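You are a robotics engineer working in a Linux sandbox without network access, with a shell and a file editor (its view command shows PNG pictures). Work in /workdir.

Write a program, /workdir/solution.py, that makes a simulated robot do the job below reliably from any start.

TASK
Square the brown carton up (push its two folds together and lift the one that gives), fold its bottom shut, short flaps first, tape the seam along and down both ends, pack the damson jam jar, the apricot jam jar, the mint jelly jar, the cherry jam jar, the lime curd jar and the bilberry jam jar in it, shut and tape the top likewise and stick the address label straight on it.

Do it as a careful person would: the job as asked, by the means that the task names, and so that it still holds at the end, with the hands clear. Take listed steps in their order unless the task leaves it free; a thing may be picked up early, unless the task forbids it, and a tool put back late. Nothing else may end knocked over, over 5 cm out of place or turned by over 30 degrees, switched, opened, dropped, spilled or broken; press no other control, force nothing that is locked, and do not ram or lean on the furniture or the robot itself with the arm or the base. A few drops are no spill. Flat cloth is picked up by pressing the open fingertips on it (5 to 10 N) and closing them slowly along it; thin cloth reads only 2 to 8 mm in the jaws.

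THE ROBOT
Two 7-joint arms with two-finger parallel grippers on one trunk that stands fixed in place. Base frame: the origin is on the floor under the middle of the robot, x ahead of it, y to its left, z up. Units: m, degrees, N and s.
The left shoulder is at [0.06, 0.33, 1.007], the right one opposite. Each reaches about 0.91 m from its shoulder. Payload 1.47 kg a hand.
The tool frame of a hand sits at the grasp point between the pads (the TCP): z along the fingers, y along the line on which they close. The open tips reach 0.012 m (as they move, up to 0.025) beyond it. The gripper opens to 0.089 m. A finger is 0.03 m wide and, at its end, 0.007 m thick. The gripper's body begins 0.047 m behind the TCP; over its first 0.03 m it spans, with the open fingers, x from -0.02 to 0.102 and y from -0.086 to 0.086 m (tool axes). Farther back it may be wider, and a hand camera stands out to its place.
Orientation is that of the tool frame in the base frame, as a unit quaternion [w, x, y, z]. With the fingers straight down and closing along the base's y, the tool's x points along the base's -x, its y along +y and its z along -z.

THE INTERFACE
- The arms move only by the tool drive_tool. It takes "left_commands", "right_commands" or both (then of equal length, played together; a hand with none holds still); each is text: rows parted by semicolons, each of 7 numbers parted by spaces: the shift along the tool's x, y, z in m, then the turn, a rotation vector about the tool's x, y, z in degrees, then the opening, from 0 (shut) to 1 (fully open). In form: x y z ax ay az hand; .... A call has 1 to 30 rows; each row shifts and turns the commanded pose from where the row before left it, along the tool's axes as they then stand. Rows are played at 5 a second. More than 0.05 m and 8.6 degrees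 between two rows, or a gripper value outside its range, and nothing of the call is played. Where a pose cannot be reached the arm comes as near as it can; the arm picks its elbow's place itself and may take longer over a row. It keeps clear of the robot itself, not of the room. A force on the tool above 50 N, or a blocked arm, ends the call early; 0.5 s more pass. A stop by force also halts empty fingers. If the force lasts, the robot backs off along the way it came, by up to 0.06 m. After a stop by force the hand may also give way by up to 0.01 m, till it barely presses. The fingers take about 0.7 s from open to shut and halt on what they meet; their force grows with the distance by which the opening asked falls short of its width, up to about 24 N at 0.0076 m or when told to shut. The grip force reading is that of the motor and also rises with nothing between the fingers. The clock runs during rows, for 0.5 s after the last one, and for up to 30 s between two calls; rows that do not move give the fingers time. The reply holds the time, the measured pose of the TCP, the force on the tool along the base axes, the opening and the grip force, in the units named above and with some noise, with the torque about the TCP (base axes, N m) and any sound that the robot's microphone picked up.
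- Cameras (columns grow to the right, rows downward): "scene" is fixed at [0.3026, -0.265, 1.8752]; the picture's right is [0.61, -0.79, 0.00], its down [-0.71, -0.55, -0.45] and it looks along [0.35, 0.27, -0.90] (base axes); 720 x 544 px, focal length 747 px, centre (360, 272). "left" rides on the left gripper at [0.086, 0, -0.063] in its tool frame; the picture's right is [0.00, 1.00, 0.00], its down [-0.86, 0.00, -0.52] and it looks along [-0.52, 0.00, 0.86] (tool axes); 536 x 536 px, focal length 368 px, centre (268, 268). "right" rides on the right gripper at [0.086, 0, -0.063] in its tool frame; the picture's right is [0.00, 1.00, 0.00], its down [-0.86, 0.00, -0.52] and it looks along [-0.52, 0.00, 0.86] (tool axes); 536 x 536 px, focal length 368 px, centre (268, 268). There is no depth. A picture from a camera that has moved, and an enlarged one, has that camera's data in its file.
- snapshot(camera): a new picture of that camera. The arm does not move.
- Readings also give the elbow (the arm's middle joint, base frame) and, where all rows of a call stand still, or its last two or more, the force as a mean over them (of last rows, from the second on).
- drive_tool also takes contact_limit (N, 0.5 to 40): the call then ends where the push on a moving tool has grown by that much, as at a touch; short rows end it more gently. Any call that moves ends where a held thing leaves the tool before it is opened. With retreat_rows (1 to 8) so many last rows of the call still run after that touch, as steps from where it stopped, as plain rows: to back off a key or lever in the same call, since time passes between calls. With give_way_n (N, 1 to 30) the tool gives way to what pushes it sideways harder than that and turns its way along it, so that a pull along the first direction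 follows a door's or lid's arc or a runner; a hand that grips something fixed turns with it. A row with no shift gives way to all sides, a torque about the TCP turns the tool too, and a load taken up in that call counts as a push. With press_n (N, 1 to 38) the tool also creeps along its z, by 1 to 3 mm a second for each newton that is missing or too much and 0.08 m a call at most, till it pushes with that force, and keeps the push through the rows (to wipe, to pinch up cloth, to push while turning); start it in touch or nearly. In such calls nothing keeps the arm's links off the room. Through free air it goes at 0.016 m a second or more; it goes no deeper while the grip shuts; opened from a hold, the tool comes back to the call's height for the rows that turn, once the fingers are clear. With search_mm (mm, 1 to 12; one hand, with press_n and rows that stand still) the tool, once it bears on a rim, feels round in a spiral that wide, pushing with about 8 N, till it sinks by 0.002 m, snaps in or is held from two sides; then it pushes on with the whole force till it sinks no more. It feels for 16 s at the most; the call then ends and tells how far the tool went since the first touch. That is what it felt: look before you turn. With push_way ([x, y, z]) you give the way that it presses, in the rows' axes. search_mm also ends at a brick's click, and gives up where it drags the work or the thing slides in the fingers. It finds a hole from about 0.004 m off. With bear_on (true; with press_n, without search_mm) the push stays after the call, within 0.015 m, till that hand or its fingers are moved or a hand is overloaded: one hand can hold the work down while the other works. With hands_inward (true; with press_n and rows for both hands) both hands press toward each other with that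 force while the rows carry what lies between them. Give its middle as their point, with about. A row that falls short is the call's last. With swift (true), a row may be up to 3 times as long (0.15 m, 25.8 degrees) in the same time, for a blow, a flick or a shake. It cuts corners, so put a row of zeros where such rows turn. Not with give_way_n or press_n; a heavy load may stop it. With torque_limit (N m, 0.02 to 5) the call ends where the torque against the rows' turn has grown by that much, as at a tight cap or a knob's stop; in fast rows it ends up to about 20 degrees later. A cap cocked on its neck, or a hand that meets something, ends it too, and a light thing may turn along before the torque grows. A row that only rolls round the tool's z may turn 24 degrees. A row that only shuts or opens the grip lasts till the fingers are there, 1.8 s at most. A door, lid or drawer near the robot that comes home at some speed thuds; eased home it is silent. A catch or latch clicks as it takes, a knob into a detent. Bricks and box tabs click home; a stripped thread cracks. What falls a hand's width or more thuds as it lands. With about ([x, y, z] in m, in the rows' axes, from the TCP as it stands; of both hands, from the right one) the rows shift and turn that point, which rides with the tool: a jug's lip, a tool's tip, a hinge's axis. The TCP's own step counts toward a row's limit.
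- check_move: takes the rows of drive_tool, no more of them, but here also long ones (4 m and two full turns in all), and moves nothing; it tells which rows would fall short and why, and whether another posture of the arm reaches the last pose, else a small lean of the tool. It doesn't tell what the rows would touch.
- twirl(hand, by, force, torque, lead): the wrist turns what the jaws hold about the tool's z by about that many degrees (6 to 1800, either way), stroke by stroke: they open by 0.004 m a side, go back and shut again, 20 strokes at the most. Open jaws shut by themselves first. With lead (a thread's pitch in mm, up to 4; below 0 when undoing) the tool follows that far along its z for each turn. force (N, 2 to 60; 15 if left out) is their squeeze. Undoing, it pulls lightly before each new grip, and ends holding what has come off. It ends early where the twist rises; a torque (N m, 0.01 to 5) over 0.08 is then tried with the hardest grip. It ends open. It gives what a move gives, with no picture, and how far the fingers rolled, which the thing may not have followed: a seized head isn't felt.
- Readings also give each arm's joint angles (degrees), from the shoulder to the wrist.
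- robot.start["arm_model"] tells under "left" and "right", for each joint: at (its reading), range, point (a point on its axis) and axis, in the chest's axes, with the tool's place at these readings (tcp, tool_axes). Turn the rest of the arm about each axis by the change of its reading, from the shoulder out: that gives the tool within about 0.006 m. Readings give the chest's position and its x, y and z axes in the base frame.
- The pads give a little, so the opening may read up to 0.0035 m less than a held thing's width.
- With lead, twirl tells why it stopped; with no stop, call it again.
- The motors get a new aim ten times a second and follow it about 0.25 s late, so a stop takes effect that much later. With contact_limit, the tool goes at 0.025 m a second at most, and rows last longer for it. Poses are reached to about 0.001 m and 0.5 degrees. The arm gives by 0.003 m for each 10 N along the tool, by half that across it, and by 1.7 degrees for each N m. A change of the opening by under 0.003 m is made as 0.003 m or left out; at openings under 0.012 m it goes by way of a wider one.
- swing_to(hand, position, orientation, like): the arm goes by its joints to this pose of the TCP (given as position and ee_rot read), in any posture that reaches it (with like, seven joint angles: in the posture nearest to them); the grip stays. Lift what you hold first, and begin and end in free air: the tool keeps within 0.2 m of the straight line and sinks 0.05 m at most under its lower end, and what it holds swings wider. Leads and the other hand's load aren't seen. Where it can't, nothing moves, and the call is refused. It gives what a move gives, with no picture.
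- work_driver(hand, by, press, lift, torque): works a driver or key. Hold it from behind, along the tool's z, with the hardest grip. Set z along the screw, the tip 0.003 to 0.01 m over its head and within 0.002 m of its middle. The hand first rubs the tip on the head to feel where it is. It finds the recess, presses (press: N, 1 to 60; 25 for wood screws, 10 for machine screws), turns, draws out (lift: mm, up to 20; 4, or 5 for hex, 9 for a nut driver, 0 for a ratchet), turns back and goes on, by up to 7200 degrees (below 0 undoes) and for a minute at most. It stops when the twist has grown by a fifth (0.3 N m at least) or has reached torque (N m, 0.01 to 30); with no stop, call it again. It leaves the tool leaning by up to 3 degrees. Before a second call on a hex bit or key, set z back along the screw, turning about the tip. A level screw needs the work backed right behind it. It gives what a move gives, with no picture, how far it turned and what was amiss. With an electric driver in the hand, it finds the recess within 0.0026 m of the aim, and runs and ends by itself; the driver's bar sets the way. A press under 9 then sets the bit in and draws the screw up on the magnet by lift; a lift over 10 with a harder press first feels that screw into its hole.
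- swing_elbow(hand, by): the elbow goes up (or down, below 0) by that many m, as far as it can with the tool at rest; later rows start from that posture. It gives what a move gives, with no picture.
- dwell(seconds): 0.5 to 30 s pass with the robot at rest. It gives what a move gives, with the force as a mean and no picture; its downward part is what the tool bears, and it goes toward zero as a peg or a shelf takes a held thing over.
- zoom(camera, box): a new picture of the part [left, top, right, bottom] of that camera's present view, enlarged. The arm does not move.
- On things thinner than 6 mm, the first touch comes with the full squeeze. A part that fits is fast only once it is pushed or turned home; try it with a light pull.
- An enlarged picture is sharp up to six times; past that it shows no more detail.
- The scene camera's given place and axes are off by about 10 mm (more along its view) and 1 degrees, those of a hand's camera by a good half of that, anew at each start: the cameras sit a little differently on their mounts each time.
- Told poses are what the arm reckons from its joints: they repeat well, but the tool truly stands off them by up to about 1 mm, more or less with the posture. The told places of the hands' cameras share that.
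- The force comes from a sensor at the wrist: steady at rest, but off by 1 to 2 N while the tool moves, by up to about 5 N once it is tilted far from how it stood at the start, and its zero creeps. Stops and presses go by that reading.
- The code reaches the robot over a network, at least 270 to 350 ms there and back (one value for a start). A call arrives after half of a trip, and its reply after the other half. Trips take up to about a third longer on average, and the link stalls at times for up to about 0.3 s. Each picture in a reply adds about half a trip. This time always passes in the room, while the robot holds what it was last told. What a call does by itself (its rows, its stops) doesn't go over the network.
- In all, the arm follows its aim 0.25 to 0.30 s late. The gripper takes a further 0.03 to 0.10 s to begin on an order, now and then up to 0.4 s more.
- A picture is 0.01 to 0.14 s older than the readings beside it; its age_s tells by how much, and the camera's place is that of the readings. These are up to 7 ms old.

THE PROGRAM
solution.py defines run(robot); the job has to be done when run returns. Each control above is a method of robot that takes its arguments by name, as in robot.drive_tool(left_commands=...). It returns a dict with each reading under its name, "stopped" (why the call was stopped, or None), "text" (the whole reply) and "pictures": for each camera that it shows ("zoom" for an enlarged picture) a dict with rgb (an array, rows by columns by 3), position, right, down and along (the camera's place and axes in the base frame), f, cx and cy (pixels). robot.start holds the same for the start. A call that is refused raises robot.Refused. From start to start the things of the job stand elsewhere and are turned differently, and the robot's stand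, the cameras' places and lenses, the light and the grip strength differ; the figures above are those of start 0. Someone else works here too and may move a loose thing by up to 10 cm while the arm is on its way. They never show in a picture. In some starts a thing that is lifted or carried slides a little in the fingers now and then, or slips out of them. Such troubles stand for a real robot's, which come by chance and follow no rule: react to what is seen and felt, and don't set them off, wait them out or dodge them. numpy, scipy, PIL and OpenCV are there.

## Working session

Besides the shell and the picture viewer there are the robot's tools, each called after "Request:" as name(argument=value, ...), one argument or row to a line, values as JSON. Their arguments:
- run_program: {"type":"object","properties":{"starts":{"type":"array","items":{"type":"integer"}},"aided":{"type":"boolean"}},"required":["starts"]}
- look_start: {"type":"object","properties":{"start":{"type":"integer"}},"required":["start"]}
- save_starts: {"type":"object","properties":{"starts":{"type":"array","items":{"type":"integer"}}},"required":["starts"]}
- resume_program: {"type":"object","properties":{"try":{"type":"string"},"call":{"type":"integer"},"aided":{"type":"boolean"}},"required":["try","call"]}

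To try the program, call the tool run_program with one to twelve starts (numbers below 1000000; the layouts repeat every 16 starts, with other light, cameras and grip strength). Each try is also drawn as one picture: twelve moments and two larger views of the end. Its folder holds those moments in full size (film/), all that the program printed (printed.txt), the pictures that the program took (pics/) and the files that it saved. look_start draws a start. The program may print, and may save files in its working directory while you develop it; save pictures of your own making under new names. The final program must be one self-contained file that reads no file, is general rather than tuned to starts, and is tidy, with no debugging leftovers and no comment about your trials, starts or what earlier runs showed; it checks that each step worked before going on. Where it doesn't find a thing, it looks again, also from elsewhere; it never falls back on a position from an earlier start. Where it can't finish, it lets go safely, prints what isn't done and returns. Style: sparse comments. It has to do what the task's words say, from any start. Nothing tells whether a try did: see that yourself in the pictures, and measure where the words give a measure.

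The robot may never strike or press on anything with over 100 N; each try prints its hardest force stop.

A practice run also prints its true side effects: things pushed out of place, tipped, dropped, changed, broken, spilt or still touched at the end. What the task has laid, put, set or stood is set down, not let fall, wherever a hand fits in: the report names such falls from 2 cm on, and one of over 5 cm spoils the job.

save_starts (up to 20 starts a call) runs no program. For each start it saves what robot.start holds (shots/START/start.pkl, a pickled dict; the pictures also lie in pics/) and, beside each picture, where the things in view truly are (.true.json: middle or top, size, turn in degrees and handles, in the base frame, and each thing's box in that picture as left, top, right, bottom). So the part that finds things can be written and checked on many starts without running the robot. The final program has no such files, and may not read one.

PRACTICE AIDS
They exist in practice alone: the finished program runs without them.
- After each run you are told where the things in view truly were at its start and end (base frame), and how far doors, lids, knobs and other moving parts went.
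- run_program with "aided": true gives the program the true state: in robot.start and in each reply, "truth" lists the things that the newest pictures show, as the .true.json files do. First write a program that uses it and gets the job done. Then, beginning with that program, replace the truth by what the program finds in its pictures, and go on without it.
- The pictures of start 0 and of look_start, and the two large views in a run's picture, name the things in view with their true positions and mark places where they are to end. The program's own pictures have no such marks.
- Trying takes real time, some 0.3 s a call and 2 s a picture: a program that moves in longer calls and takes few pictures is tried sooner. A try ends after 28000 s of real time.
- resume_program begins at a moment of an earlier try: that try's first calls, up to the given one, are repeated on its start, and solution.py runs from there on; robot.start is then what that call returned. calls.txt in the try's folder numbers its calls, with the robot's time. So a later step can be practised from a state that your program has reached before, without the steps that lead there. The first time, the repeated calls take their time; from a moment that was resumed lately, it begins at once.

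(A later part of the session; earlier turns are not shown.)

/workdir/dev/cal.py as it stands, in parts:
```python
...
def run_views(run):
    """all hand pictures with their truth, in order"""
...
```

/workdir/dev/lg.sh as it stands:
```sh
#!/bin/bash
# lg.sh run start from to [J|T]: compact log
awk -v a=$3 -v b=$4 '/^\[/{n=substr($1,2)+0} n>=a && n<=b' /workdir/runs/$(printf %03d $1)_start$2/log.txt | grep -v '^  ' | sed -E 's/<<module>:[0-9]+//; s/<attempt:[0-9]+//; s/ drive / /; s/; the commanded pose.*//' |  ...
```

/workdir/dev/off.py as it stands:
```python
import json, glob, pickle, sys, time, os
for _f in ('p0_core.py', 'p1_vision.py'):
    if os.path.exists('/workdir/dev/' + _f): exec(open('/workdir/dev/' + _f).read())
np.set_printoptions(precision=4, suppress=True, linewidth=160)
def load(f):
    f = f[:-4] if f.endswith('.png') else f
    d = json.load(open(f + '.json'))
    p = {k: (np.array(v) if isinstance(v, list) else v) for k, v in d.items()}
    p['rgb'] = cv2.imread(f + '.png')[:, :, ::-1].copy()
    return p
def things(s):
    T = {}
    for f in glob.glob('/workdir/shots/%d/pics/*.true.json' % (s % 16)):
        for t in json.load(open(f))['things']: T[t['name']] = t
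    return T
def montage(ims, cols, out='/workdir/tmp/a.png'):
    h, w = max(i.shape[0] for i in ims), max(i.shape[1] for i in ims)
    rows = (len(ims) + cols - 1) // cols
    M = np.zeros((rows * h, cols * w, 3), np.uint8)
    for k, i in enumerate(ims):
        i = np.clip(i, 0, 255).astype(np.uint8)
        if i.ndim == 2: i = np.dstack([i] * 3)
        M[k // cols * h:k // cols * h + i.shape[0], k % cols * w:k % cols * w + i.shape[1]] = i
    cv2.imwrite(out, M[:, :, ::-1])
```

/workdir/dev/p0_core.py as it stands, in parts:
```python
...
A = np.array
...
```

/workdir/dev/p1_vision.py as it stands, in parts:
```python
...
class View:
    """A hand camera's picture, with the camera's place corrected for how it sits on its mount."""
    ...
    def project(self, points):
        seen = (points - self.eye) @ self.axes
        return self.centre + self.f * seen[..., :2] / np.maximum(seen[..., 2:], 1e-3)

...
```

Request:
run_program(
  starts=[100,101,102,103,104,105,106,107],
  aided=true,
)

```text
start 100: the program ran to its end; ended at 1078 s after 420 calls; force stops 0; side effects: none; picture: runs/052_start100/film.png
truly, at the start (base frame, m): brown carton middle [0.655, -0.015, 0.742], turned -90.0 degrees; damson jam jar middle [0.535, 0.164, 0.772], turned -124.0 degrees; brown carton inside top [0.61, -0.015, 0.828], turned -90.0 degrees; apricot jam jar middle [0.837, 0.034, 0.772], turned 15.0 degrees; mint jelly jar middle [0.839, -0.064, 0.772], turned 158.0 degrees; cherry jam jar middle [0.583, -0.373, 0.772], turned 162.0 degrees; lime curd jar middle [0.667, -0.371, 0.772], turned 56.0 degrees; bilberry jam jar middle [0.812, -0.361, 0.772], turned -153.0 degrees; address label middle [0.68, 0.285, 0.816], turned -90.0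 degrees; brown carton back bottom flap middle [0.561, -0.185, 0.752], turned to 0.0 degrees (shut 90.0, open 0.0); brown carton left bottom flap middle [0.565, 0.02, 0.749], turned to 0.0 degrees (shut 90.0, open 0.0); brown carton front bottom flap middle [0.561, -0.015, 0.742], turned to 0.0 degrees (shut 90.0, open 0.0); brown carton back wall middle [0.655, -0.185, 0.752], turned to 178.0 degrees (shut 90.0, open 0.0); brown carton left wall middle [0.655, 0.02, 0.749], turned to 2.0 degrees (shut 90.0, open 0.0); label feeder middle [0.706, 0.285, 0.777], turned -90.0 degrees; brown carton back top flap middle [0.749, -0.185, 0.752], turned to 0.0 degrees (shut 90.0, open 0.0)
truly, at the end (base frame, m): brown carton middle [0.574, -0.073, 0.792], turned 165.0 degrees; address label middle [0.589, 0.055, 0.845], turned -105.0 degrees; brown carton right top flap middle [0.521, 0.032, 0.839], turned to 89.7 degrees (shut 90.0, open 0.0); brown carton back top flap middle [0.608, 0.053, 0.843], turned to 89.9 degrees (shut 90.0, open 0.0); brown carton front top flap middle [0.585, -0.031, 0.843], turned to 89.9 degrees (shut 90.0, open 0.0); brown carton right wall middle [0.479, 0.043, 0.792], turned to 89.9 degrees (shut 90.0, open 0.0); brown carton back wall middle [0.619, 0.095, 0.792], turned to 90.1 degrees (shut 90.0, open 0.0)
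truly, parts that move: brown carton back bottom flap turns from 90 (shut) to 0 (open) degrees: 0 at the start, -32.6 to 90.3 on the way, 90 at the end; brown carton left bottom flap turns from 90 (shut) to 0 (open) degrees: 0 at the start, 0 to 96 on the way, 89.7 at the end; brown carton front bottom flap turns from 90 (shut) to 0 (open) degrees: 0 at the start, -33 to 90.3 on the way, 90 at the end; brown carton back wall turns from 90 (shut) to 0 (open) degrees: 178 at the start, 45.5 to 178 on the way, 90.1 at the end; brown carton left wall turns from 90 (shut) to 0 (open) degrees: 2 at the start, 2 to 107.4 on the way, 89.9 at the end; brown carton back top flap turns from 90 (shut) to 0 (open) degrees: 0 at the start, -32.5 to 90.1 on the way, 89.9 at the end; brown carton right bottom flap turns from 90 (shut) to 0 (open) degrees: -0 at the start, -0 to 95.1 on the way, 89.7 at the end; brown carton right wall turns from 90 (shut) to 0 (open) degrees: 2 at the start, 2 to 134.5 on the way, 89.9 at the end
snag 86 a thing slipped out of the left hand
done 1077.2

start 101: the program ran to its end; ended at 1006 s after 401 calls; force stops 0; side effects: none; picture: runs/052_start101/film.png
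truly, at the start (base frame, m): brown carton middle [0.506, 0.088, 0.742], turned -79.0 degrees; damson jam jar middle [0.745, 0.082, 0.772], turned -52.0 degrees; brown carton inside top [0.462, 0.08, 0.828], turned -79.0 degrees; apricot jam jar middle [0.703, 0.254, 0.772], turned 119.0 degrees; mint jelly jar middle [0.461, 0.293, 0.772], turned 168.0 degrees; cherry jam jar middle [0.446, -0.267, 0.772], turned 158.0 degrees; lime curd jar middle [0.558, -0.25, 0.772], turned -44.0 degrees; bilberry jam jar middle [0.693, -0.238, 0.772], turned -55.0 degrees; address label middle [0.506, 0.41, 0.816], turned -89.0 degrees; brown carton back bottom flap middle [0.445, -0.096, 0.752], turned to 0.0 degrees (shut 90.0, open 0.0); brown carton back wall middle [0.537, -0.079, 0.752], turned to 178.0 degrees (shut 90.0, open 0.0); label feeder middle [0.532, 0.41, 0.777], turned -89.0 degrees; brown carton left wall middle [0.5, 0.123, 0.749], turned to 2.0 degrees (shut 90.0, open 0.0); brown carton left bottom flap middle [0.411, 0.106, 0.749], turned to 0.0 degrees (shut 90.0, open 0.0); brown carton right top flap middle [0.632, -0.097, 0.745], turned to -0.0 degrees (shut 90.0, open 0.0); brown carton back top flap middle [0.629, -0.062, 0.752], turned to 0.0 degrees (shut 90.0, open 0.0)
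truly, at the end (base frame, m): brown carton middle [0.535, -0.073, 0.792], turned 168.0 degrees; address label middle [0.547, 0.057, 0.845], turned -103.0 degrees; label feeder middle [0.532, 0.41, 0.777], turned -89.0 degrees; red tape gun middle [0.581, -0.385, 0.769], turned 0.0 degrees; brown carton right top flap middle [0.478, 0.027, 0.839], turned to 89.8 degrees (shut 90.0, open 0.0); brown carton back top flap middle [0.567, 0.054, 0.843], turned to 90.1 degrees (shut 90.0, open 0.0); brown carton front top flap middle [0.544, -0.031, 0.843], turned to 90.1 degrees (shut 90.0, open 0.0); brown carton back wall middle [0.576, 0.096, 0.792], turned to 88.7 degrees (shut 90.0, open 0.0); brown carton right wall middle [0.436, 0.037, 0.792], turned to 91.3 degrees (shut 90.0, open 0.0)
truly, parts that move: brown carton back bottom flap turns from 90 (shut) to 0 (open) degrees: 0 at the start, -33.4 to 90.3 on the way, 90 at the end; brown carton back wall turns from 90 (shut) to 0 (open) degrees: 178 at the start, 45.6 to 178 on the way, 88.7 at the end; brown carton left wall turns from 90 (shut) to 0 (open) degrees: 2 at the start, 2 to 109.3 on the way, 91.3 at the end; brown carton left bottom flap turns from 90 (shut) to 0 (open) degrees: 0 at the start, 0 to 95.2 on the way, 89.7 at the end; brown carton right top flap turns from 90 (shut) to 0 (open) degrees: -0 at the start, -0 to 90 on the way, 89.8 at the end; brown carton back top flap turns from 90 (shut) to 0 (open) degrees: 0 at the start, -32.5 to 90.3 on the way, 90.1 at the end; brown carton front top flap turns from 90 (shut) to 0 (open) degrees: 0 at the start, -32.3 to 90.3 on the way, 90.1 at the end; brown carton left top flap turns from 90 (shut) to 0 (open) degrees: 0 at the start, -1.2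 to 97.2 on the way, 89.8 at the end
snag 253 the right hand missed its grip
done 1005.6

start 102: the program ran to its end; ended at 1014 s after 395 calls; force stops 0; side effects: none; picture: runs/052_start102/film.png
truly, at the start (base frame, m): brown carton middle [0.581, 0.021, 0.742], turned -62.0 degrees; damson jam jar middle [0.511, 0.301, 0.772], turned -16.0 degrees; brown carton inside top [0.541, 0.0, 0.828], turned -62.0 degrees; apricot jam jar middle [0.502, 0.209, 0.772], turned -145.0 degrees; mint jelly jar middle [0.692, 0.221, 0.772], turned 93.0 degrees; cherry jam jar middle [0.497, -0.3, 0.772], turned -4.0 degrees; lime curd jar middle [0.66, -0.29, 0.772], turned 46.0 degrees; bilberry jam jar middle [0.76, -0.3, 0.772], turned 103.0 degrees; address label middle [0.65, 0.34, 0.816], turned -78.0 degrees; label feeder middle [0.675, 0.346, 0.777], turned -78.0 degrees; brown carton back bottom flap middle [0.577, -0.173, 0.752], turned to 0.0 degrees (shut 90.0, open 0.0); brown carton front bottom flap middle [0.498, -0.023, 0.742], turned to 0.0 degrees (shut 90.0, open 0.0); brown carton left bottom flap middle [0.485, 0.01, 0.749], turned to 0.0 degrees (shut 90.0, open 0.0); brown carton left top flap middle [0.644, 0.094, 0.749], turned to 0.0 degrees (shut 90.0, open 0.0); brown carton back wall middle [0.66, -0.13, 0.752], turned to 178.0 degrees (shut 90.0, open 0.0); brown carton left wall middle [0.564, 0.052, 0.749], turned to 2.0 degrees (shut 90.0, open 0.0)
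truly, at the end (base frame, m): brown carton middle [0.523, -0.067, 0.792], turned 165.0 degrees; address label middle [0.542, 0.058, 0.845], turned -105.0 degrees; brown carton right top flap middle [0.472, 0.035, 0.839], turned to 89.8 degrees (shut 90.0, open 0.0); brown carton back top flap middle [0.562, 0.057, 0.843], turned to 90.1 degrees (shut 90.0, open 0.0); brown carton front top flap middle [0.534, -0.026, 0.843], turned to 90.1 degrees (shut 90.0, open 0.0); brown carton back wall middle [0.573, 0.099, 0.792], turned to 88.3 degrees (shut 90.0, open 0.0); label feeder middle [0.675, 0.346, 0.777], turned -78.0 degrees; brown carton right wall middle [0.43, 0.048, 0.792], turned to 91.7 degrees (shut 90.0, open 0.0); red tape gun middle [0.63, -0.436, 0.769], turned -1.0 degrees
truly, parts that move: brown carton back bottom flap turns from 90 (shut) to 0 (open) degrees: 0 at the start, -33.7 to 90.3 on the way, 90 at the end; brown carton front bottom flap turns from 90 (shut) to 0 (open) degrees: 0 at the start, -33.2 to 90.3 on the way, 90 at the end; brown carton left bottom flap turns from 90 (shut) to 0 (open) degrees: 0 at the start, 0 to 96 on the way, 89.7 at the end; brown carton left top flap turns from 90 (shut) to 0 (open) degrees: 0 at the start, -1.6 to 96.7 on the way, 89.8 at the end; brown carton back wall turns from 90 (shut) to 0 (open) degrees: 178 at the start, 45 to 178 on the way, 88.3 at the end; brown carton left wall turns from 90 (shut) to 0 (open) degrees: 2 at the start, 2 to 107 on the way, 91.7 at the end; brown carton back top flap turns from 90 (shut) to 0 (open) degrees: 0 at the start, -33.3 to 90.3 on the way, 90.1 at the end; brown carton right bottom flap turns from 90 (shut) to 0 (open) degrees: -0 at the start, -0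 to 97 on the way, 89.7 at the end
snag 61 something is in the way of the apricot jam jar
snag 196 a thing slipped out of the left hand
done 1013.7

start 103: the program ran to its end; ended at 961 s after 374 calls; force stops 0; side effects: none; picture: runs/052_start103/film.png
truly, at the start (base frame, m): brown carton middle [0.605, 0.085, 0.742], turned -90.0 degrees; damson jam jar middle [0.458, 0.333, 0.772], turned 129.0 degrees; brown carton inside top [0.56, 0.085, 0.828], turned -90.0 degrees; apricot jam jar middle [0.779, 0.159, 0.772], turned -10.0 degrees; mint jelly jar middle [0.763, 0.256, 0.772], turned -133.0 degrees; cherry jam jar middle [0.784, -0.215, 0.772], turned -85.0 degrees; lime curd jar middle [0.489, -0.253, 0.772], turned 7.0 degrees; bilberry jam jar middle [0.695, -0.262, 0.772], turned -99.0 degrees; address label middle [0.63, 0.385, 0.816], turned -90.0 degrees; brown carton left bottom flap middle [0.515, 0.12, 0.749], turned to 0.0 degrees (shut 90.0, open 0.0); brown carton front bottom flap middle [0.511, 0.085, 0.742], turned to 0.0 degrees (shut 90.0, open 0.0); brown carton left wall middle [0.605, 0.12, 0.749], turned to 2.0 degrees (shut 90.0, open 0.0); brown carton back bottom flap middle [0.511, -0.085, 0.752], turned to 0.0 degrees (shut 90.0, open 0.0); label feeder middle [0.656, 0.385, 0.777], turned -90.0 degrees; brown carton left top flap middle [0.695, 0.12, 0.749], turned to 0.0 degrees (shut 90.0, open 0.0); brown carton back wall middle [0.605, -0.085, 0.752], turned to 178.0 degrees (shut 90.0, open 0.0)
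truly, at the end (base frame, m): brown carton middle [0.534, -0.074, 0.792], turned 166.0 degrees; address label middle [0.548, 0.053, 0.845], turned -104.0 degrees; brown carton right top flap middle [0.48, 0.028, 0.839], turned to 89.8 degrees (shut 90.0, open 0.0); brown carton back top flap middle [0.569, 0.052, 0.843], turned to 90.0 degrees (shut 90.0, open 0.0); label feeder middle [0.656, 0.385, 0.777], turned -90.0 degrees; brown carton front top flap middle [0.544, -0.032, 0.843], turned to 90.0 degrees (shut 90.0, open 0.0); red tape gun middle [0.629, -0.384, 0.769], turned 0.0 degrees; brown carton back wall middle [0.58, 0.093, 0.792], turned to 88.7 degrees (shut 90.0, open 0.0); brown carton right wall middle [0.439, 0.039, 0.792], turned to 91.3 degrees (shut 90.0, open 0.0)
truly, parts that move: brown carton left bottom flap turns from 90 (shut) to 0 (open) degrees: 0 at the start, 0 to 95.3 on the way, 89.7 at the end; brown carton front bottom flap turns from 90 (shut) to 0 (open) degrees: 0 at the start, -33.1 to 90.3 on the way, 90 at the end; brown carton left wall turns from 90 (shut) to 0 (open) degrees: 2 at the start, 2 to 109.8 on the way, 91.3 at the end; brown carton back bottom flap turns from 90 (shut) to 0 (open) degrees: 0 at the start, -32.3 to 90.3 on the way, 90 at the end; brown carton left top flap turns from 90 (shut) to 0 (open) degrees: 0 at the start, -0.5 to 93.5 on the way, 89.8 at the end; brown carton back wall turns from 90 (shut) to 0 (open) degrees: 178 at the start, 45.2 to 178 on the way, 88.7 at the end; brown carton back top flap turns from 90 (shut) to 0 (open) degrees: 0 at the start, -32.7 to 90.3 on the way, 90 at the end; brown carton front top flap turns from 90 (shut) to 0 (open) degrees: 0 at the start, -32.3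 to 90.3 on the way, 90 at the end
done 960.1

start 104: the program ran to its end; ended at 874 s after 347 calls; force stops 0; side effects: none; picture: runs/052_start104/film.png
truly, at the start (base frame, m): brown carton middle [0.596, 0.074, 0.742], turned -75.0 degrees; damson jam jar middle [0.456, 0.206, 0.772], turned 66.0 degrees; brown carton inside top [0.553, 0.062, 0.828], turned -75.0 degrees; apricot jam jar middle [0.463, 0.293, 0.772], turned -164.0 degrees; mint jelly jar middle [0.437, 0.375, 0.772], turned -40.0 degrees; cherry jam jar middle [0.458, -0.276, 0.772], turned -75.0 degrees; lime curd jar middle [0.561, -0.321, 0.772], turned -91.0 degrees; bilberry jam jar middle [0.751, -0.314, 0.772], turned -21.0 degrees; address label middle [0.599, 0.351, 0.816], turned -114.0 degrees; brown carton left bottom flap middle [0.5, 0.084, 0.749], turned to 0.0 degrees (shut 90.0, open 0.0); brown carton front bottom flap middle [0.506, 0.049, 0.742], turned to 0.0 degrees (shut 90.0, open 0.0); brown carton left wall middle [0.587, 0.108, 0.749], turned to 2.0 degrees (shut 90.0, open 0.0); brown carton back bottom flap middle [0.55, -0.115, 0.752], turned to 0.0 degrees (shut 90.0, open 0.0); label feeder middle [0.623, 0.341, 0.777], turned -114.0 degrees; brown carton right bottom flap middle [0.563, -0.148, 0.745], turned to -0.0 degrees (shut 90.0, open 0.0); brown carton left top flap middle [0.674, 0.131, 0.749], turned to 0.0 degrees (shut 90.0, open 0.0)
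truly, at the end (base frame, m): brown carton middle [0.535, -0.074, 0.792], turned 167.0 degrees; address label middle [0.548, 0.053, 0.845], turned -103.0 degrees; label feeder middle [0.623, 0.341, 0.777], turned -114.0 degrees; red tape gun middle [0.579, -0.435, 0.769], turned 0.0 degrees; brown carton right top flap middle [0.479, 0.027, 0.839], turned to 89.8 degrees (shut 90.0, open 0.0); brown carton back top flap middle [0.568, 0.052, 0.843], turned to 90.1 degrees (shut 90.0, open 0.0); brown carton front top flap middle [0.545, -0.032, 0.843], turned to 90.1 degrees (shut 90.0, open 0.0); brown carton back wall middle [0.578, 0.094, 0.792], turned to 88.6 degrees (shut 90.0, open 0.0); brown carton right wall middle [0.438, 0.037, 0.792], turned to 91.4 degrees (shut 90.0, open 0.0)
truly, parts that move: brown carton left bottom flap turns from 90 (shut) to 0 (open) degrees: 0 at the start, 0 to 96.6 on the way, 89.7 at the end; brown carton front bottom flap turns from 90 (shut) to 0 (open) degrees: 0 at the start, -33.1 to 90.3 on the way, 90 at the end; brown carton left wall turns from 90 (shut) to 0 (open) degrees: 2 at the start, 2 to 110.3 on the way, 91.4 at the end; brown carton back bottom flap turns from 90 (shut) to 0 (open) degrees: 0 at the start, -33.2 to 90.3 on the way, 90 at the end; brown carton right bottom flap turns from 90 (shut) to 0 (open) degrees: -0 at the start, -0 to 96.5 on the way, 89.7 at the end; brown carton left top flap turns from 90 (shut) to 0 (open) degrees: 0 at the start, -0.3 to 96.5 on the way, 89.8 at the end; brown carton back wall turns from 90 (shut) to 0 (open) degrees: 178 at the start, 45 to 178 on the way, 88.6 at the end; brown carton back top flap turns from 90 (shut) to 0 (open) degrees: 0 at the start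, -33.1 to 90.3 on the way, 90.1 at the end
done 873.0

start 105: the program ran to its end; ended at 913 s after 393 calls; force stops 0; side effects: gift jar was dropped, not set down; apricot jam jar was let fall 13 cm into its place; picture: runs/052_start105/film.png
truly, at the start (base frame, m): brown carton middle [0.555, 0.035, 0.742], turned -90.0 degrees; damson jam jar middle [0.459, 0.311, 0.772], turned 0.0 degrees; brown carton inside top [0.51, 0.035, 0.828], turned -90.0 degrees; apricot jam jar middle [0.512, 0.218, 0.772], turned 157.0 degrees; mint jelly jar middle [0.405, 0.188, 0.772], turned -2.0 degrees; cherry jam jar middle [0.609, -0.313, 0.772], turned 14.0 degrees; lime curd jar middle [0.738, -0.115, 0.772], turned -150.0 degrees; bilberry jam jar middle [0.737, -0.283, 0.772], turned 7.0 degrees; address label middle [0.58, 0.335, 0.816], turned -90.0 degrees; brown carton back bottom flap middle [0.461, -0.135, 0.752], turned to 0.0 degrees (shut 90.0, open 0.0); brown carton left bottom flap middle [0.465, 0.07, 0.749], turned to 0.0 degrees (shut 90.0, open 0.0); brown carton front bottom flap middle [0.461, 0.035, 0.742], turned to 0.0 degrees (shut 90.0, open 0.0); brown carton left wall middle [0.555, 0.07, 0.749], turned to 2.0 degrees (shut 90.0, open 0.0); label feeder middle [0.606, 0.335, 0.777], turned -90.0 degrees; brown carton back wall middle [0.555, -0.135, 0.752], turned to 178.0 degrees (shut 90.0, open 0.0); brown carton left top flap middle [0.645, 0.07, 0.749], turned to 0.0 degrees (shut 90.0, open 0.0)
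truly, at the end (base frame, m): brown carton middle [0.532, -0.075, 0.792], turned 164.0 degrees; damson jam jar middle [0.613, 0.052, 0.78], turned -88.0 degrees; brown carton inside top [0.555, 0.008, 0.748], turned 164.0 degrees; apricot jam jar middle [0.413, 0.444, 0.765], turned -167.0 degrees; mint jelly jar middle [0.495, 0.474, 0.772], turned 9.0 degrees; cherry jam jar middle [0.469, -0.339, 0.772], turned 56.0 degrees; lime curd jar middle [0.612, -0.555, 0.772], turned 171.0 degrees; bilberry jam jar middle [0.718, -0.29, 0.772], turned 7.0 degrees; address label middle [0.58, 0.335, 0.816], turned -90.0 degrees; brown carton front top flap middle [0.525, -0.098, 0.879], turned to -32.9 degrees (shut 90.0, open 0.0); brown carton back top flap middle [0.585, 0.115, 0.879], turned to -32.9 degrees (shut 90.0, open 0.0); brown carton right top flap middle [0.438, 0.042, 0.882], turned to 0.0 degrees (shut 90.0, open 0.0); label feeder middle [0.606, 0.335, 0.777], turned -90.0 degrees; red tape gun middle [0.58, -0.431, 0.769], turned 0.0 degrees; brown carton back wall middle [0.579, 0.092, 0.792], turned to 90.2 degrees (shut 90.0, open 0.0); brown carton right wall middle [0.438, 0.042, 0.792], turned to 89.8 degrees (shut 90.0, open 0.0)
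truly, parts that move: brown carton back bottom flap turns from 90 (shut) to 0 (open) degrees: 0 at the start, -32.7 to 90.3 on the way, 90.1 at the end; brown carton left bottom flap turns from 90 (shut) to 0 (open) degrees: 0 at the start, -0.1 to 96.2 on the way, 89.8 at the end; brown carton front bottom flap turns from 90 (shut) to 0 (open) degrees: 0 at the start, -33.2 to 90.3 on the way, 90.1 at the end; brown carton left wall turns from 90 (shut) to 0 (open) degrees: 2 at the start, 2 to 109.9 on the way, 89.8 at the end; brown carton back wall turns from 90 (shut) to 0 (open) degrees: 178 at the start, 45 to 178 on the way, 90.2 at the end; brown carton left top flap turns from 90 (shut) to 0 (open) degrees: 0 at the start, -0.1 to 0 on the way, -0.1 at the end; brown carton back top flap turns from 90 (shut) to 0 (open) degrees: 0 at the start, -32.9 to 0.8 on the way, -32.9 at the end; brown carton front top flap turns from 90 (shut) to 0 (open) degrees: 0 at the start, -32.9 to 1.2 on the way, -32.9 at the end
snag 153 the tape gun has slid in the fingers
snag 193 the tape gun has slid in the fingers
snag 311 a thing slipped out of the left hand
snag 332 not all jars are to be seen
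snag 351 not all jars are to be seen
snag 370 not all jars are to be seen
snag 389 not all jars are to be seen
FAILED step 12 pack the apricot jam jar Snag('not all jars are to be seen') call 392

start 106: the program ran to its end; ended at 1016 s after 406 calls; force stops 0; side effects: none; picture: runs/052_start106/film.png
truly, at the start (base frame, m): damson jam jar middle [0.504, 0.217, 0.772], turned -12.0 degrees; brown carton inside top [0.605, 0.028, 0.828], turned -95.0 degrees; apricot jam jar middle [0.839, 0.051, 0.772], turned -109.0 degrees; mint jelly jar middle [0.814, 0.159, 0.772], turned 132.0 degrees; cherry jam jar middle [0.493, -0.321, 0.772], turned 57.0 degrees; lime curd jar middle [0.667, -0.304, 0.772], turned -4.0 degrees; bilberry jam jar middle [0.835, -0.071, 0.772], turned -32.0 degrees; address label middle [0.532, 0.356, 0.816], turned -90.0 degrees; brown carton back bottom flap middle [0.541, -0.136, 0.752], turned to 0.0 degrees (shut 90.0, open 0.0); brown carton right bottom flap middle [0.542, -0.172, 0.745], turned to -0.0 degrees (shut 90.0, open 0.0); brown carton front bottom flap middle [0.556, 0.033, 0.742], turned to 0.0 degrees (shut 90.0, open 0.0); brown carton left bottom flap middle [0.563, 0.067, 0.749], turned to 0.0 degrees (shut 90.0, open 0.0); brown carton back wall middle [0.634, -0.145, 0.752], turned to 178.0 degrees (shut 90.0, open 0.0); label feeder middle [0.558, 0.356, 0.777], turned -90.0 degrees
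truly, at the end (base frame, m): brown carton middle [0.528, -0.071, 0.792], turned 165.0 degrees; address label middle [0.545, 0.056, 0.845], turned -104.0 degrees; label feeder middle [0.558, 0.356, 0.777], turned -90.0 degrees; brown carton right top flap middle [0.476, 0.031, 0.839], turned to 89.8 degrees (shut 90.0, open 0.0); brown carton back top flap middle [0.566, 0.054, 0.843], turned to 90.1 degrees (shut 90.0, open 0.0); brown carton front top flap middle [0.539, -0.03, 0.843], turned to 90.1 degrees (shut 90.0, open 0.0); brown carton back wall middle [0.577, 0.095, 0.792], turned to 88.6 degrees (shut 90.0, open 0.0); red tape gun middle [0.629, -0.436, 0.769], turned 0.0 degrees; brown carton right wall middle [0.435, 0.043, 0.792], turned to 91.4 degrees (shut 90.0, open 0.0)
truly, parts that move: brown carton back bottom flap turns from 90 (shut) to 0 (open) degrees: 0 at the start, -32.7 to 90.3 on the way, 90 at the end; brown carton right bottom flap turns from 90 (shut) to 0 (open) degrees: -0 at the start, -0 to 95.2 on the way, 89.7 at the end; brown carton front bottom flap turns from 90 (shut) to 0 (open) degrees: 0 at the start, -33.2 to 90.3 on the way, 90 at the end; brown carton left bottom flap turns from 90 (shut) to 0 (open) degrees: 0 at the start, -0.1 to 95.3 on the way, 89.7 at the end; brown carton back wall turns from 90 (shut) to 0 (open) degrees: 178 at the start, 45.6 to 178 on the way, 88.6 at the end; brown carton back top flap turns from 90 (shut) to 0 (open) degrees: 0 at the start, -33.4 to 90.3 on the way, 90.1 at the end; brown carton left wall turns from 90 (shut) to 0 (open) degrees: 2 at the start, 2 to 109.3 on the way, 91.4 at the end; brown carton right wall turns from 90 (shut) to 0 (open) degrees: 2 at the start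, 2 to 134.4 on the way, 91.4 at the end
snag 60 something is in the way of the bilberry jam jar
done 1015.8

start 107: the program ran to its end; ended at 1247 s after 503 calls; force stops 0; side effects: none; picture: runs/052_start107/film.png
truly, at the start (base frame, m): brown carton middle [0.579, 0.151, 0.742], turned -79.0 degrees; damson jam jar middle [0.482, 0.353, 0.772], turned 134.0 degrees; brown carton inside top [0.535, 0.142, 0.828], turned -79.0 degrees; apricot jam jar middle [0.813, 0.154, 0.772], turned 55.0 degrees; mint jelly jar middle [0.773, 0.297, 0.772], turned 29.0 degrees; cherry jam jar middle [0.471, -0.196, 0.772], turned 80.0 degrees; lime curd jar middle [0.692, -0.223, 0.772], turned -71.0 degrees; bilberry jam jar middle [0.772, -0.194, 0.772], turned -4.0 degrees; address label middle [0.619, 0.427, 0.816], turned -89.0 degrees; brown carton back bottom flap middle [0.52, -0.034, 0.752], turned to 0.0 degrees (shut 90.0, open 0.0); brown carton left bottom flap middle [0.484, 0.168, 0.749], turned to 0.0 degrees (shut 90.0, open 0.0); brown carton front bottom flap middle [0.487, 0.133, 0.742], turned to 0.0 degrees (shut 90.0, open 0.0); brown carton back wall middle [0.612, -0.015, 0.752], turned to 178.0 degrees (shut 90.0, open 0.0); brown carton left wall middle [0.572, 0.186, 0.749], turned to 2.0 degrees (shut 90.0, open 0.0); brown carton back top flap middle [0.704, 0.003, 0.752], turned to 0.0 degrees (shut 90.0, open 0.0); brown carton left top flap middle [0.66, 0.203, 0.749], turned to 0.0 degrees (shut 90.0, open 0.0)
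truly, at the end (base frame, m): brown carton middle [0.527, -0.072, 0.792], turned 165.0 degrees; address label middle [0.545, 0.054, 0.845], turned -105.0 degrees; brown carton right top flap middle [0.474, 0.03, 0.839], turned to 89.8 degrees (shut 90.0, open 0.0); brown carton back top flap middle [0.564, 0.053, 0.843], turned to 90.1 degrees (shut 90.0, open 0.0); red tape gun middle [0.629, -0.334, 0.769], turned 0.0 degrees; label feeder middle [0.645, 0.427, 0.777], turned -89.0 degrees; brown carton front top flap middle [0.537, -0.03, 0.843], turned to 90.1 degrees (shut 90.0, open 0.0); brown carton back wall middle [0.575, 0.095, 0.792], turned to 88.4 degrees (shut 90.0, open 0.0); brown carton right wall middle [0.433, 0.042, 0.792], turned to 91.6 degrees (shut 90.0, open 0.0)
truly, parts that move: brown carton back bottom flap turns from 90 (shut) to 0 (open) degrees: 0 at the start, -33.3 to 90.3 on the way, 90 at the end; brown carton left bottom flap turns from 90 (shut) to 0 (open) degrees: 0 at the start, 0 to 96 on the way, 89.7 at the end; brown carton front bottom flap turns from 90 (shut) to 0 (open) degrees: 0 at the start, -33.2 to 90.3 on the way, 90 at the end; brown carton back wall turns from 90 (shut) to 0 (open) degrees: 178 at the start, 45.5 to 178 on the way, 88.4 at the end; brown carton left wall turns from 90 (shut) to 0 (open) degrees: 2 at the start, 2 to 110.2 on the way, 91.6 at the end; brown carton back top flap turns from 90 (shut) to 0 (open) degrees: 0 at the start, -33.1 to 90.3 on the way, 90.1 at the end; brown carton left top flap turns from 90 (shut) to 0 (open) degrees: 0 at the start, -0.7 to 96 on the way, 89.8 at the end; brown carton front top flap turns from 90 (shut) to 0 (open) degrees: 0 at the start, -32.3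 to 90.3 on the way, 90.1 at the end
snag 51 a thing slipped out of the right hand
snag 250 a thing slipped out of the left hand
snag 318 a thing slipped out of the right hand
snag 394 the tape gun has slid in the fingers
done 1246.3
```

```bash
cd /workdir/dev
./lg.sh 52 105 303 313 T | cut -c1-240; grep -h "slipped" -B1 ../runs/052_*/log.txt | grep -v "SNAG\|^--" | sed -E 's/ [JT]\([^)]*\)//g; s/; the commanded.*//' | cut -c1-200; grep -h "^HUB " ../runs/052_*/log.txt | awk '{printf "%s ", $2}'
```

```text
[303 t=734] snaps pack:1193 left Bb=90 Bt=-33 Bw=90 Ft=-33 Lt=-0 Lw=90 Rt=0 in [0.555, 0.008, 0.748] yaw 164.0 tilt 90
PACKED [1] [] 42,57
[304 t=738] pack:1194 | L 0.479 0.301 1.020 F(0.0 0.0 0.0) T(0.01 -0.01 0.02) o=88.9 
=== STEP 12 pack the apricot jam jar  after call 304
[305 t=743] travel:1077<pick_jar:1090 | L 0.424 0.402 0.910 F(0.3 0.1 -0.3) T(-0.01 0.02 0.01) o=75.1 
[306 t=743] snaps pick_jar:1091<pack:1183 left Bt=-33 Bw=90 Ft=-33 Rt=0 Rw=90 in [0.555, 0.008, 0.748] yaw 164.0 tilt 90
[307 t=745] pick_jar:1098<pack:1183 | L 0.424 0.404 0.855 F(0.0 -0.1 -0.1) T(0.01 -0.02 0.02) o=75.1 
[308 t=748] pick_jar:1099<pack:1183 | L 0.423 0.404 0.800 F(0.5 0.0 -0.4) T(0.00 0.06 0.01) o=75.1 
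[309 t=750] grip:248<pick_jar:1101 | L 0.423 0.404 0.800 F(0.3 0.1 -0.4) T(0.03 0.05 0.02) o=49.9 
[310 t=752] pick_jar:1102<pack:1183 | L 0.423 0.404 0.870 F(0.5 0.2 -2.4) T(-0.02 0.05 0.01) o=49.9 
[311 t=754] pack:1186 | L 0.425 0.398 1.000 F(0.2 0.2 -0.3) T(-0.03 0.02 0.03) o=34.1 heard: thud stopped in row 5 (left hand): the held thing left the tool
SNAG ('a thing slipped out of the left hand',) check_holds 219
[312 t=755] let_go:1478 | L 0.425 0.398 1.000 F(0.2 0.0 -0.3) T(0.01 0.03 0.02) o=48.1 | R 0.419 -0.331 1.049 F(0.4 -0.1 0.6) T(0.02 0.05 0.00) o=88.9 
[313 t=758] let_go:1479 | L 0.425 0.399 1.120 F(0.2 -0.2 -0.4) T(0.04 0.01 0.01) o=48.1 | R 0.419 -0.331 1.169 F(0.6 0.0 0.5) T(-0.02 0.07 0.00) o=88.9 
[86 t=188] drive pick_jar:1102<park:1124 | L 0.836 0.034 0.859 F(0.0 -0.4 -0.1) o=34.0 stopped in row 4 (left hand): the held thing left the tool
[196 t=509] drive pick_jar:1102<pack:1183 | L 0.510 0.299 0.868 F(-0.4 -0.7 -0.2) o=34.5 stopped in row 4 (left hand): the held thing left the tool
[311 t=754] drive pack:1186<attempt:1490 | L 0.425 0.398 1.000 F(0.2 0.2 -0.3) o=34.1 heard: thud stopped in row 5 (left hand): the held thing left the tool
[51 t=110] drive pick_jar:1102<park:1124 | R 0.472 -0.195 0.867 F(-0.4 0.3 -0.7) o=33.8 stopped in row 4 (right hand): the held thing left the tool
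[250 t=626] drive pick_jar:1102<pack:1183 | L 0.483 0.458 0.872 F(0.2 -0.2 0.1) o=34.6 stopped in row 4 (left hand): the held thing left the tool
[318 t=792] drive pick_jar:1102<pack:1183 | R 0.635 -0.449 0.871 F(-0.2 0.1 -0.2) o=33.8 stopped in row 4 (right hand): the held thing left the tool
0.0 0.2 1.0 0.4 0.0 0.2 1.4 0.4 0.0 1.8 2.0 2.0 0.0 2.0 2.2 1.4 0.0 1.8 2.0 1.4 0.0 1.6 2.2 1.4 0.0 1.2 1.6 1.2 0.0 0.8 1.6 0.6 0.0 0.2 0.4 0.4 0.0 0.2 0.2 0.6 0.0 0.6 5.2 3.6 0.0 5.2 5.2 0.0 0.2 0.2 0.4 0.0 1.6 1.8 1.6 0.0 0.4 1.8 0.6 0.0 1.4 1.6 0.8 0.0 10.4 10.4 0.0 1.4 1.6 1.2 
```

```bash
cd /workdir/dev; cat > /tmp/g.py <<'E'
import sys
__name__='x'
exec(open('/workdir/dev/cal.py').read())
run='/workdir/runs/052_start105'
vs = run_views(run)
job = pickle.load(open(run + '/state_12.pkl', 'rb'))['job']
ims=[]
for v in vs:
    if v[1] < 312 or v[3] != 'left': continue
    view = View(load(v[0]), 'left', 0.0888, job['mounts']['left'])
    t = v[4].get('apricot jam jar')
    if not t: continue
    uv = view.project(A(t['centre'])).astype(int)
    if uv.min() < 50 or uv.max() > 486: continue
    if len(ims) == 0: print(t)
    ims.append(cv2.resize(view.rgb[uv[1]-50:uv[1]+50, uv[0]-50:uv[0]+50], None, fx=3, fy=3, interpolation=cv2.INTER_CUBIC))
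print(len(ims)); montage(ims[:8], 4)
E
python3 /tmp/g.py
```

```text
{'name': 'apricot jam jar', 'centre': [0.413, 0.444, 0.765], 'size': [0.05, 0.05, 0.065], 'yaw': -167.0, 'tilt': 90, 'foot_top_z': [0.73, 0.8]}
16
```

View /workdir/tmp/a.png

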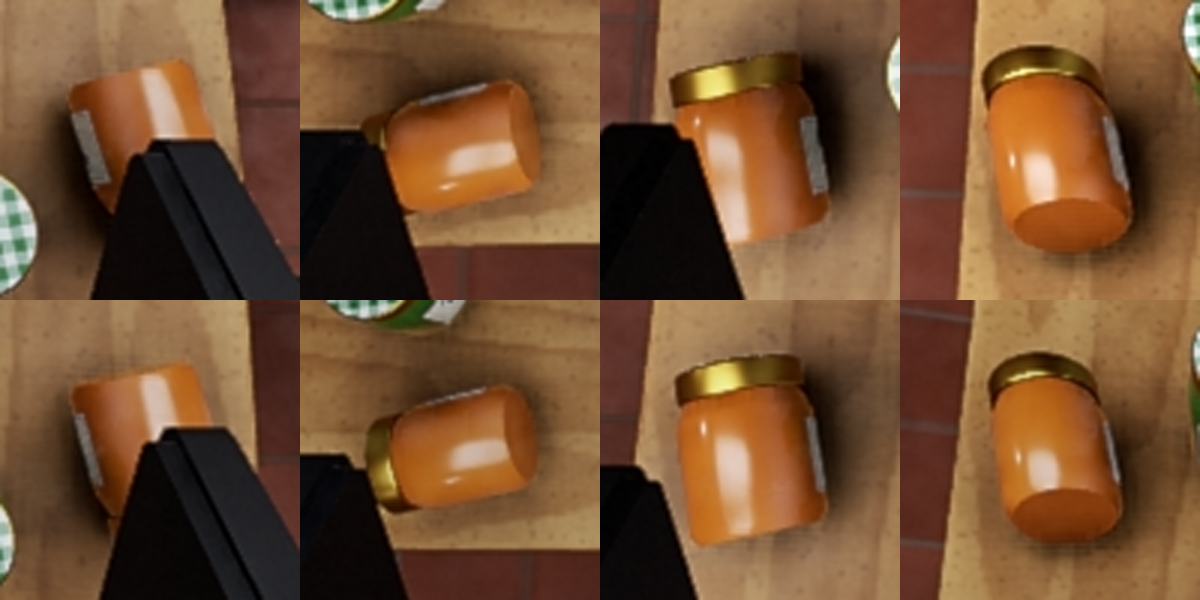

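```bash
cd /workdir; ls dev; wc -l dev/p*.py
```

```text
b.sh
cal.py
cdata.py
dbg.py
e1.py
e2.py
fake.py
kin.py
last.sh
layouts.py
lg.sh
lib0.py
lib1.py
mk.sh
off.py
p0_core.py
p0_core.v3
p0_core.v4
p1_vision.py
p1_vision.v3
p1_vision.v4
p2_job.py
p2_job.v1
p2_job.v2
p2_job.v3
p2_job.v4
p3_dev.py
sheet.py
slides.py
t1.py
t2.py
t3.py
t4.py
t5.py
t6.py
t7.py
t8.py
t9.py
top.py
vis.py
x1.py
x2.py
x3.py
  268 dev/p0_core.py
  411 dev/p1_vision.py
  827 dev/p2_job.py
  136 dev/p3_dev.py
 1642 total
```

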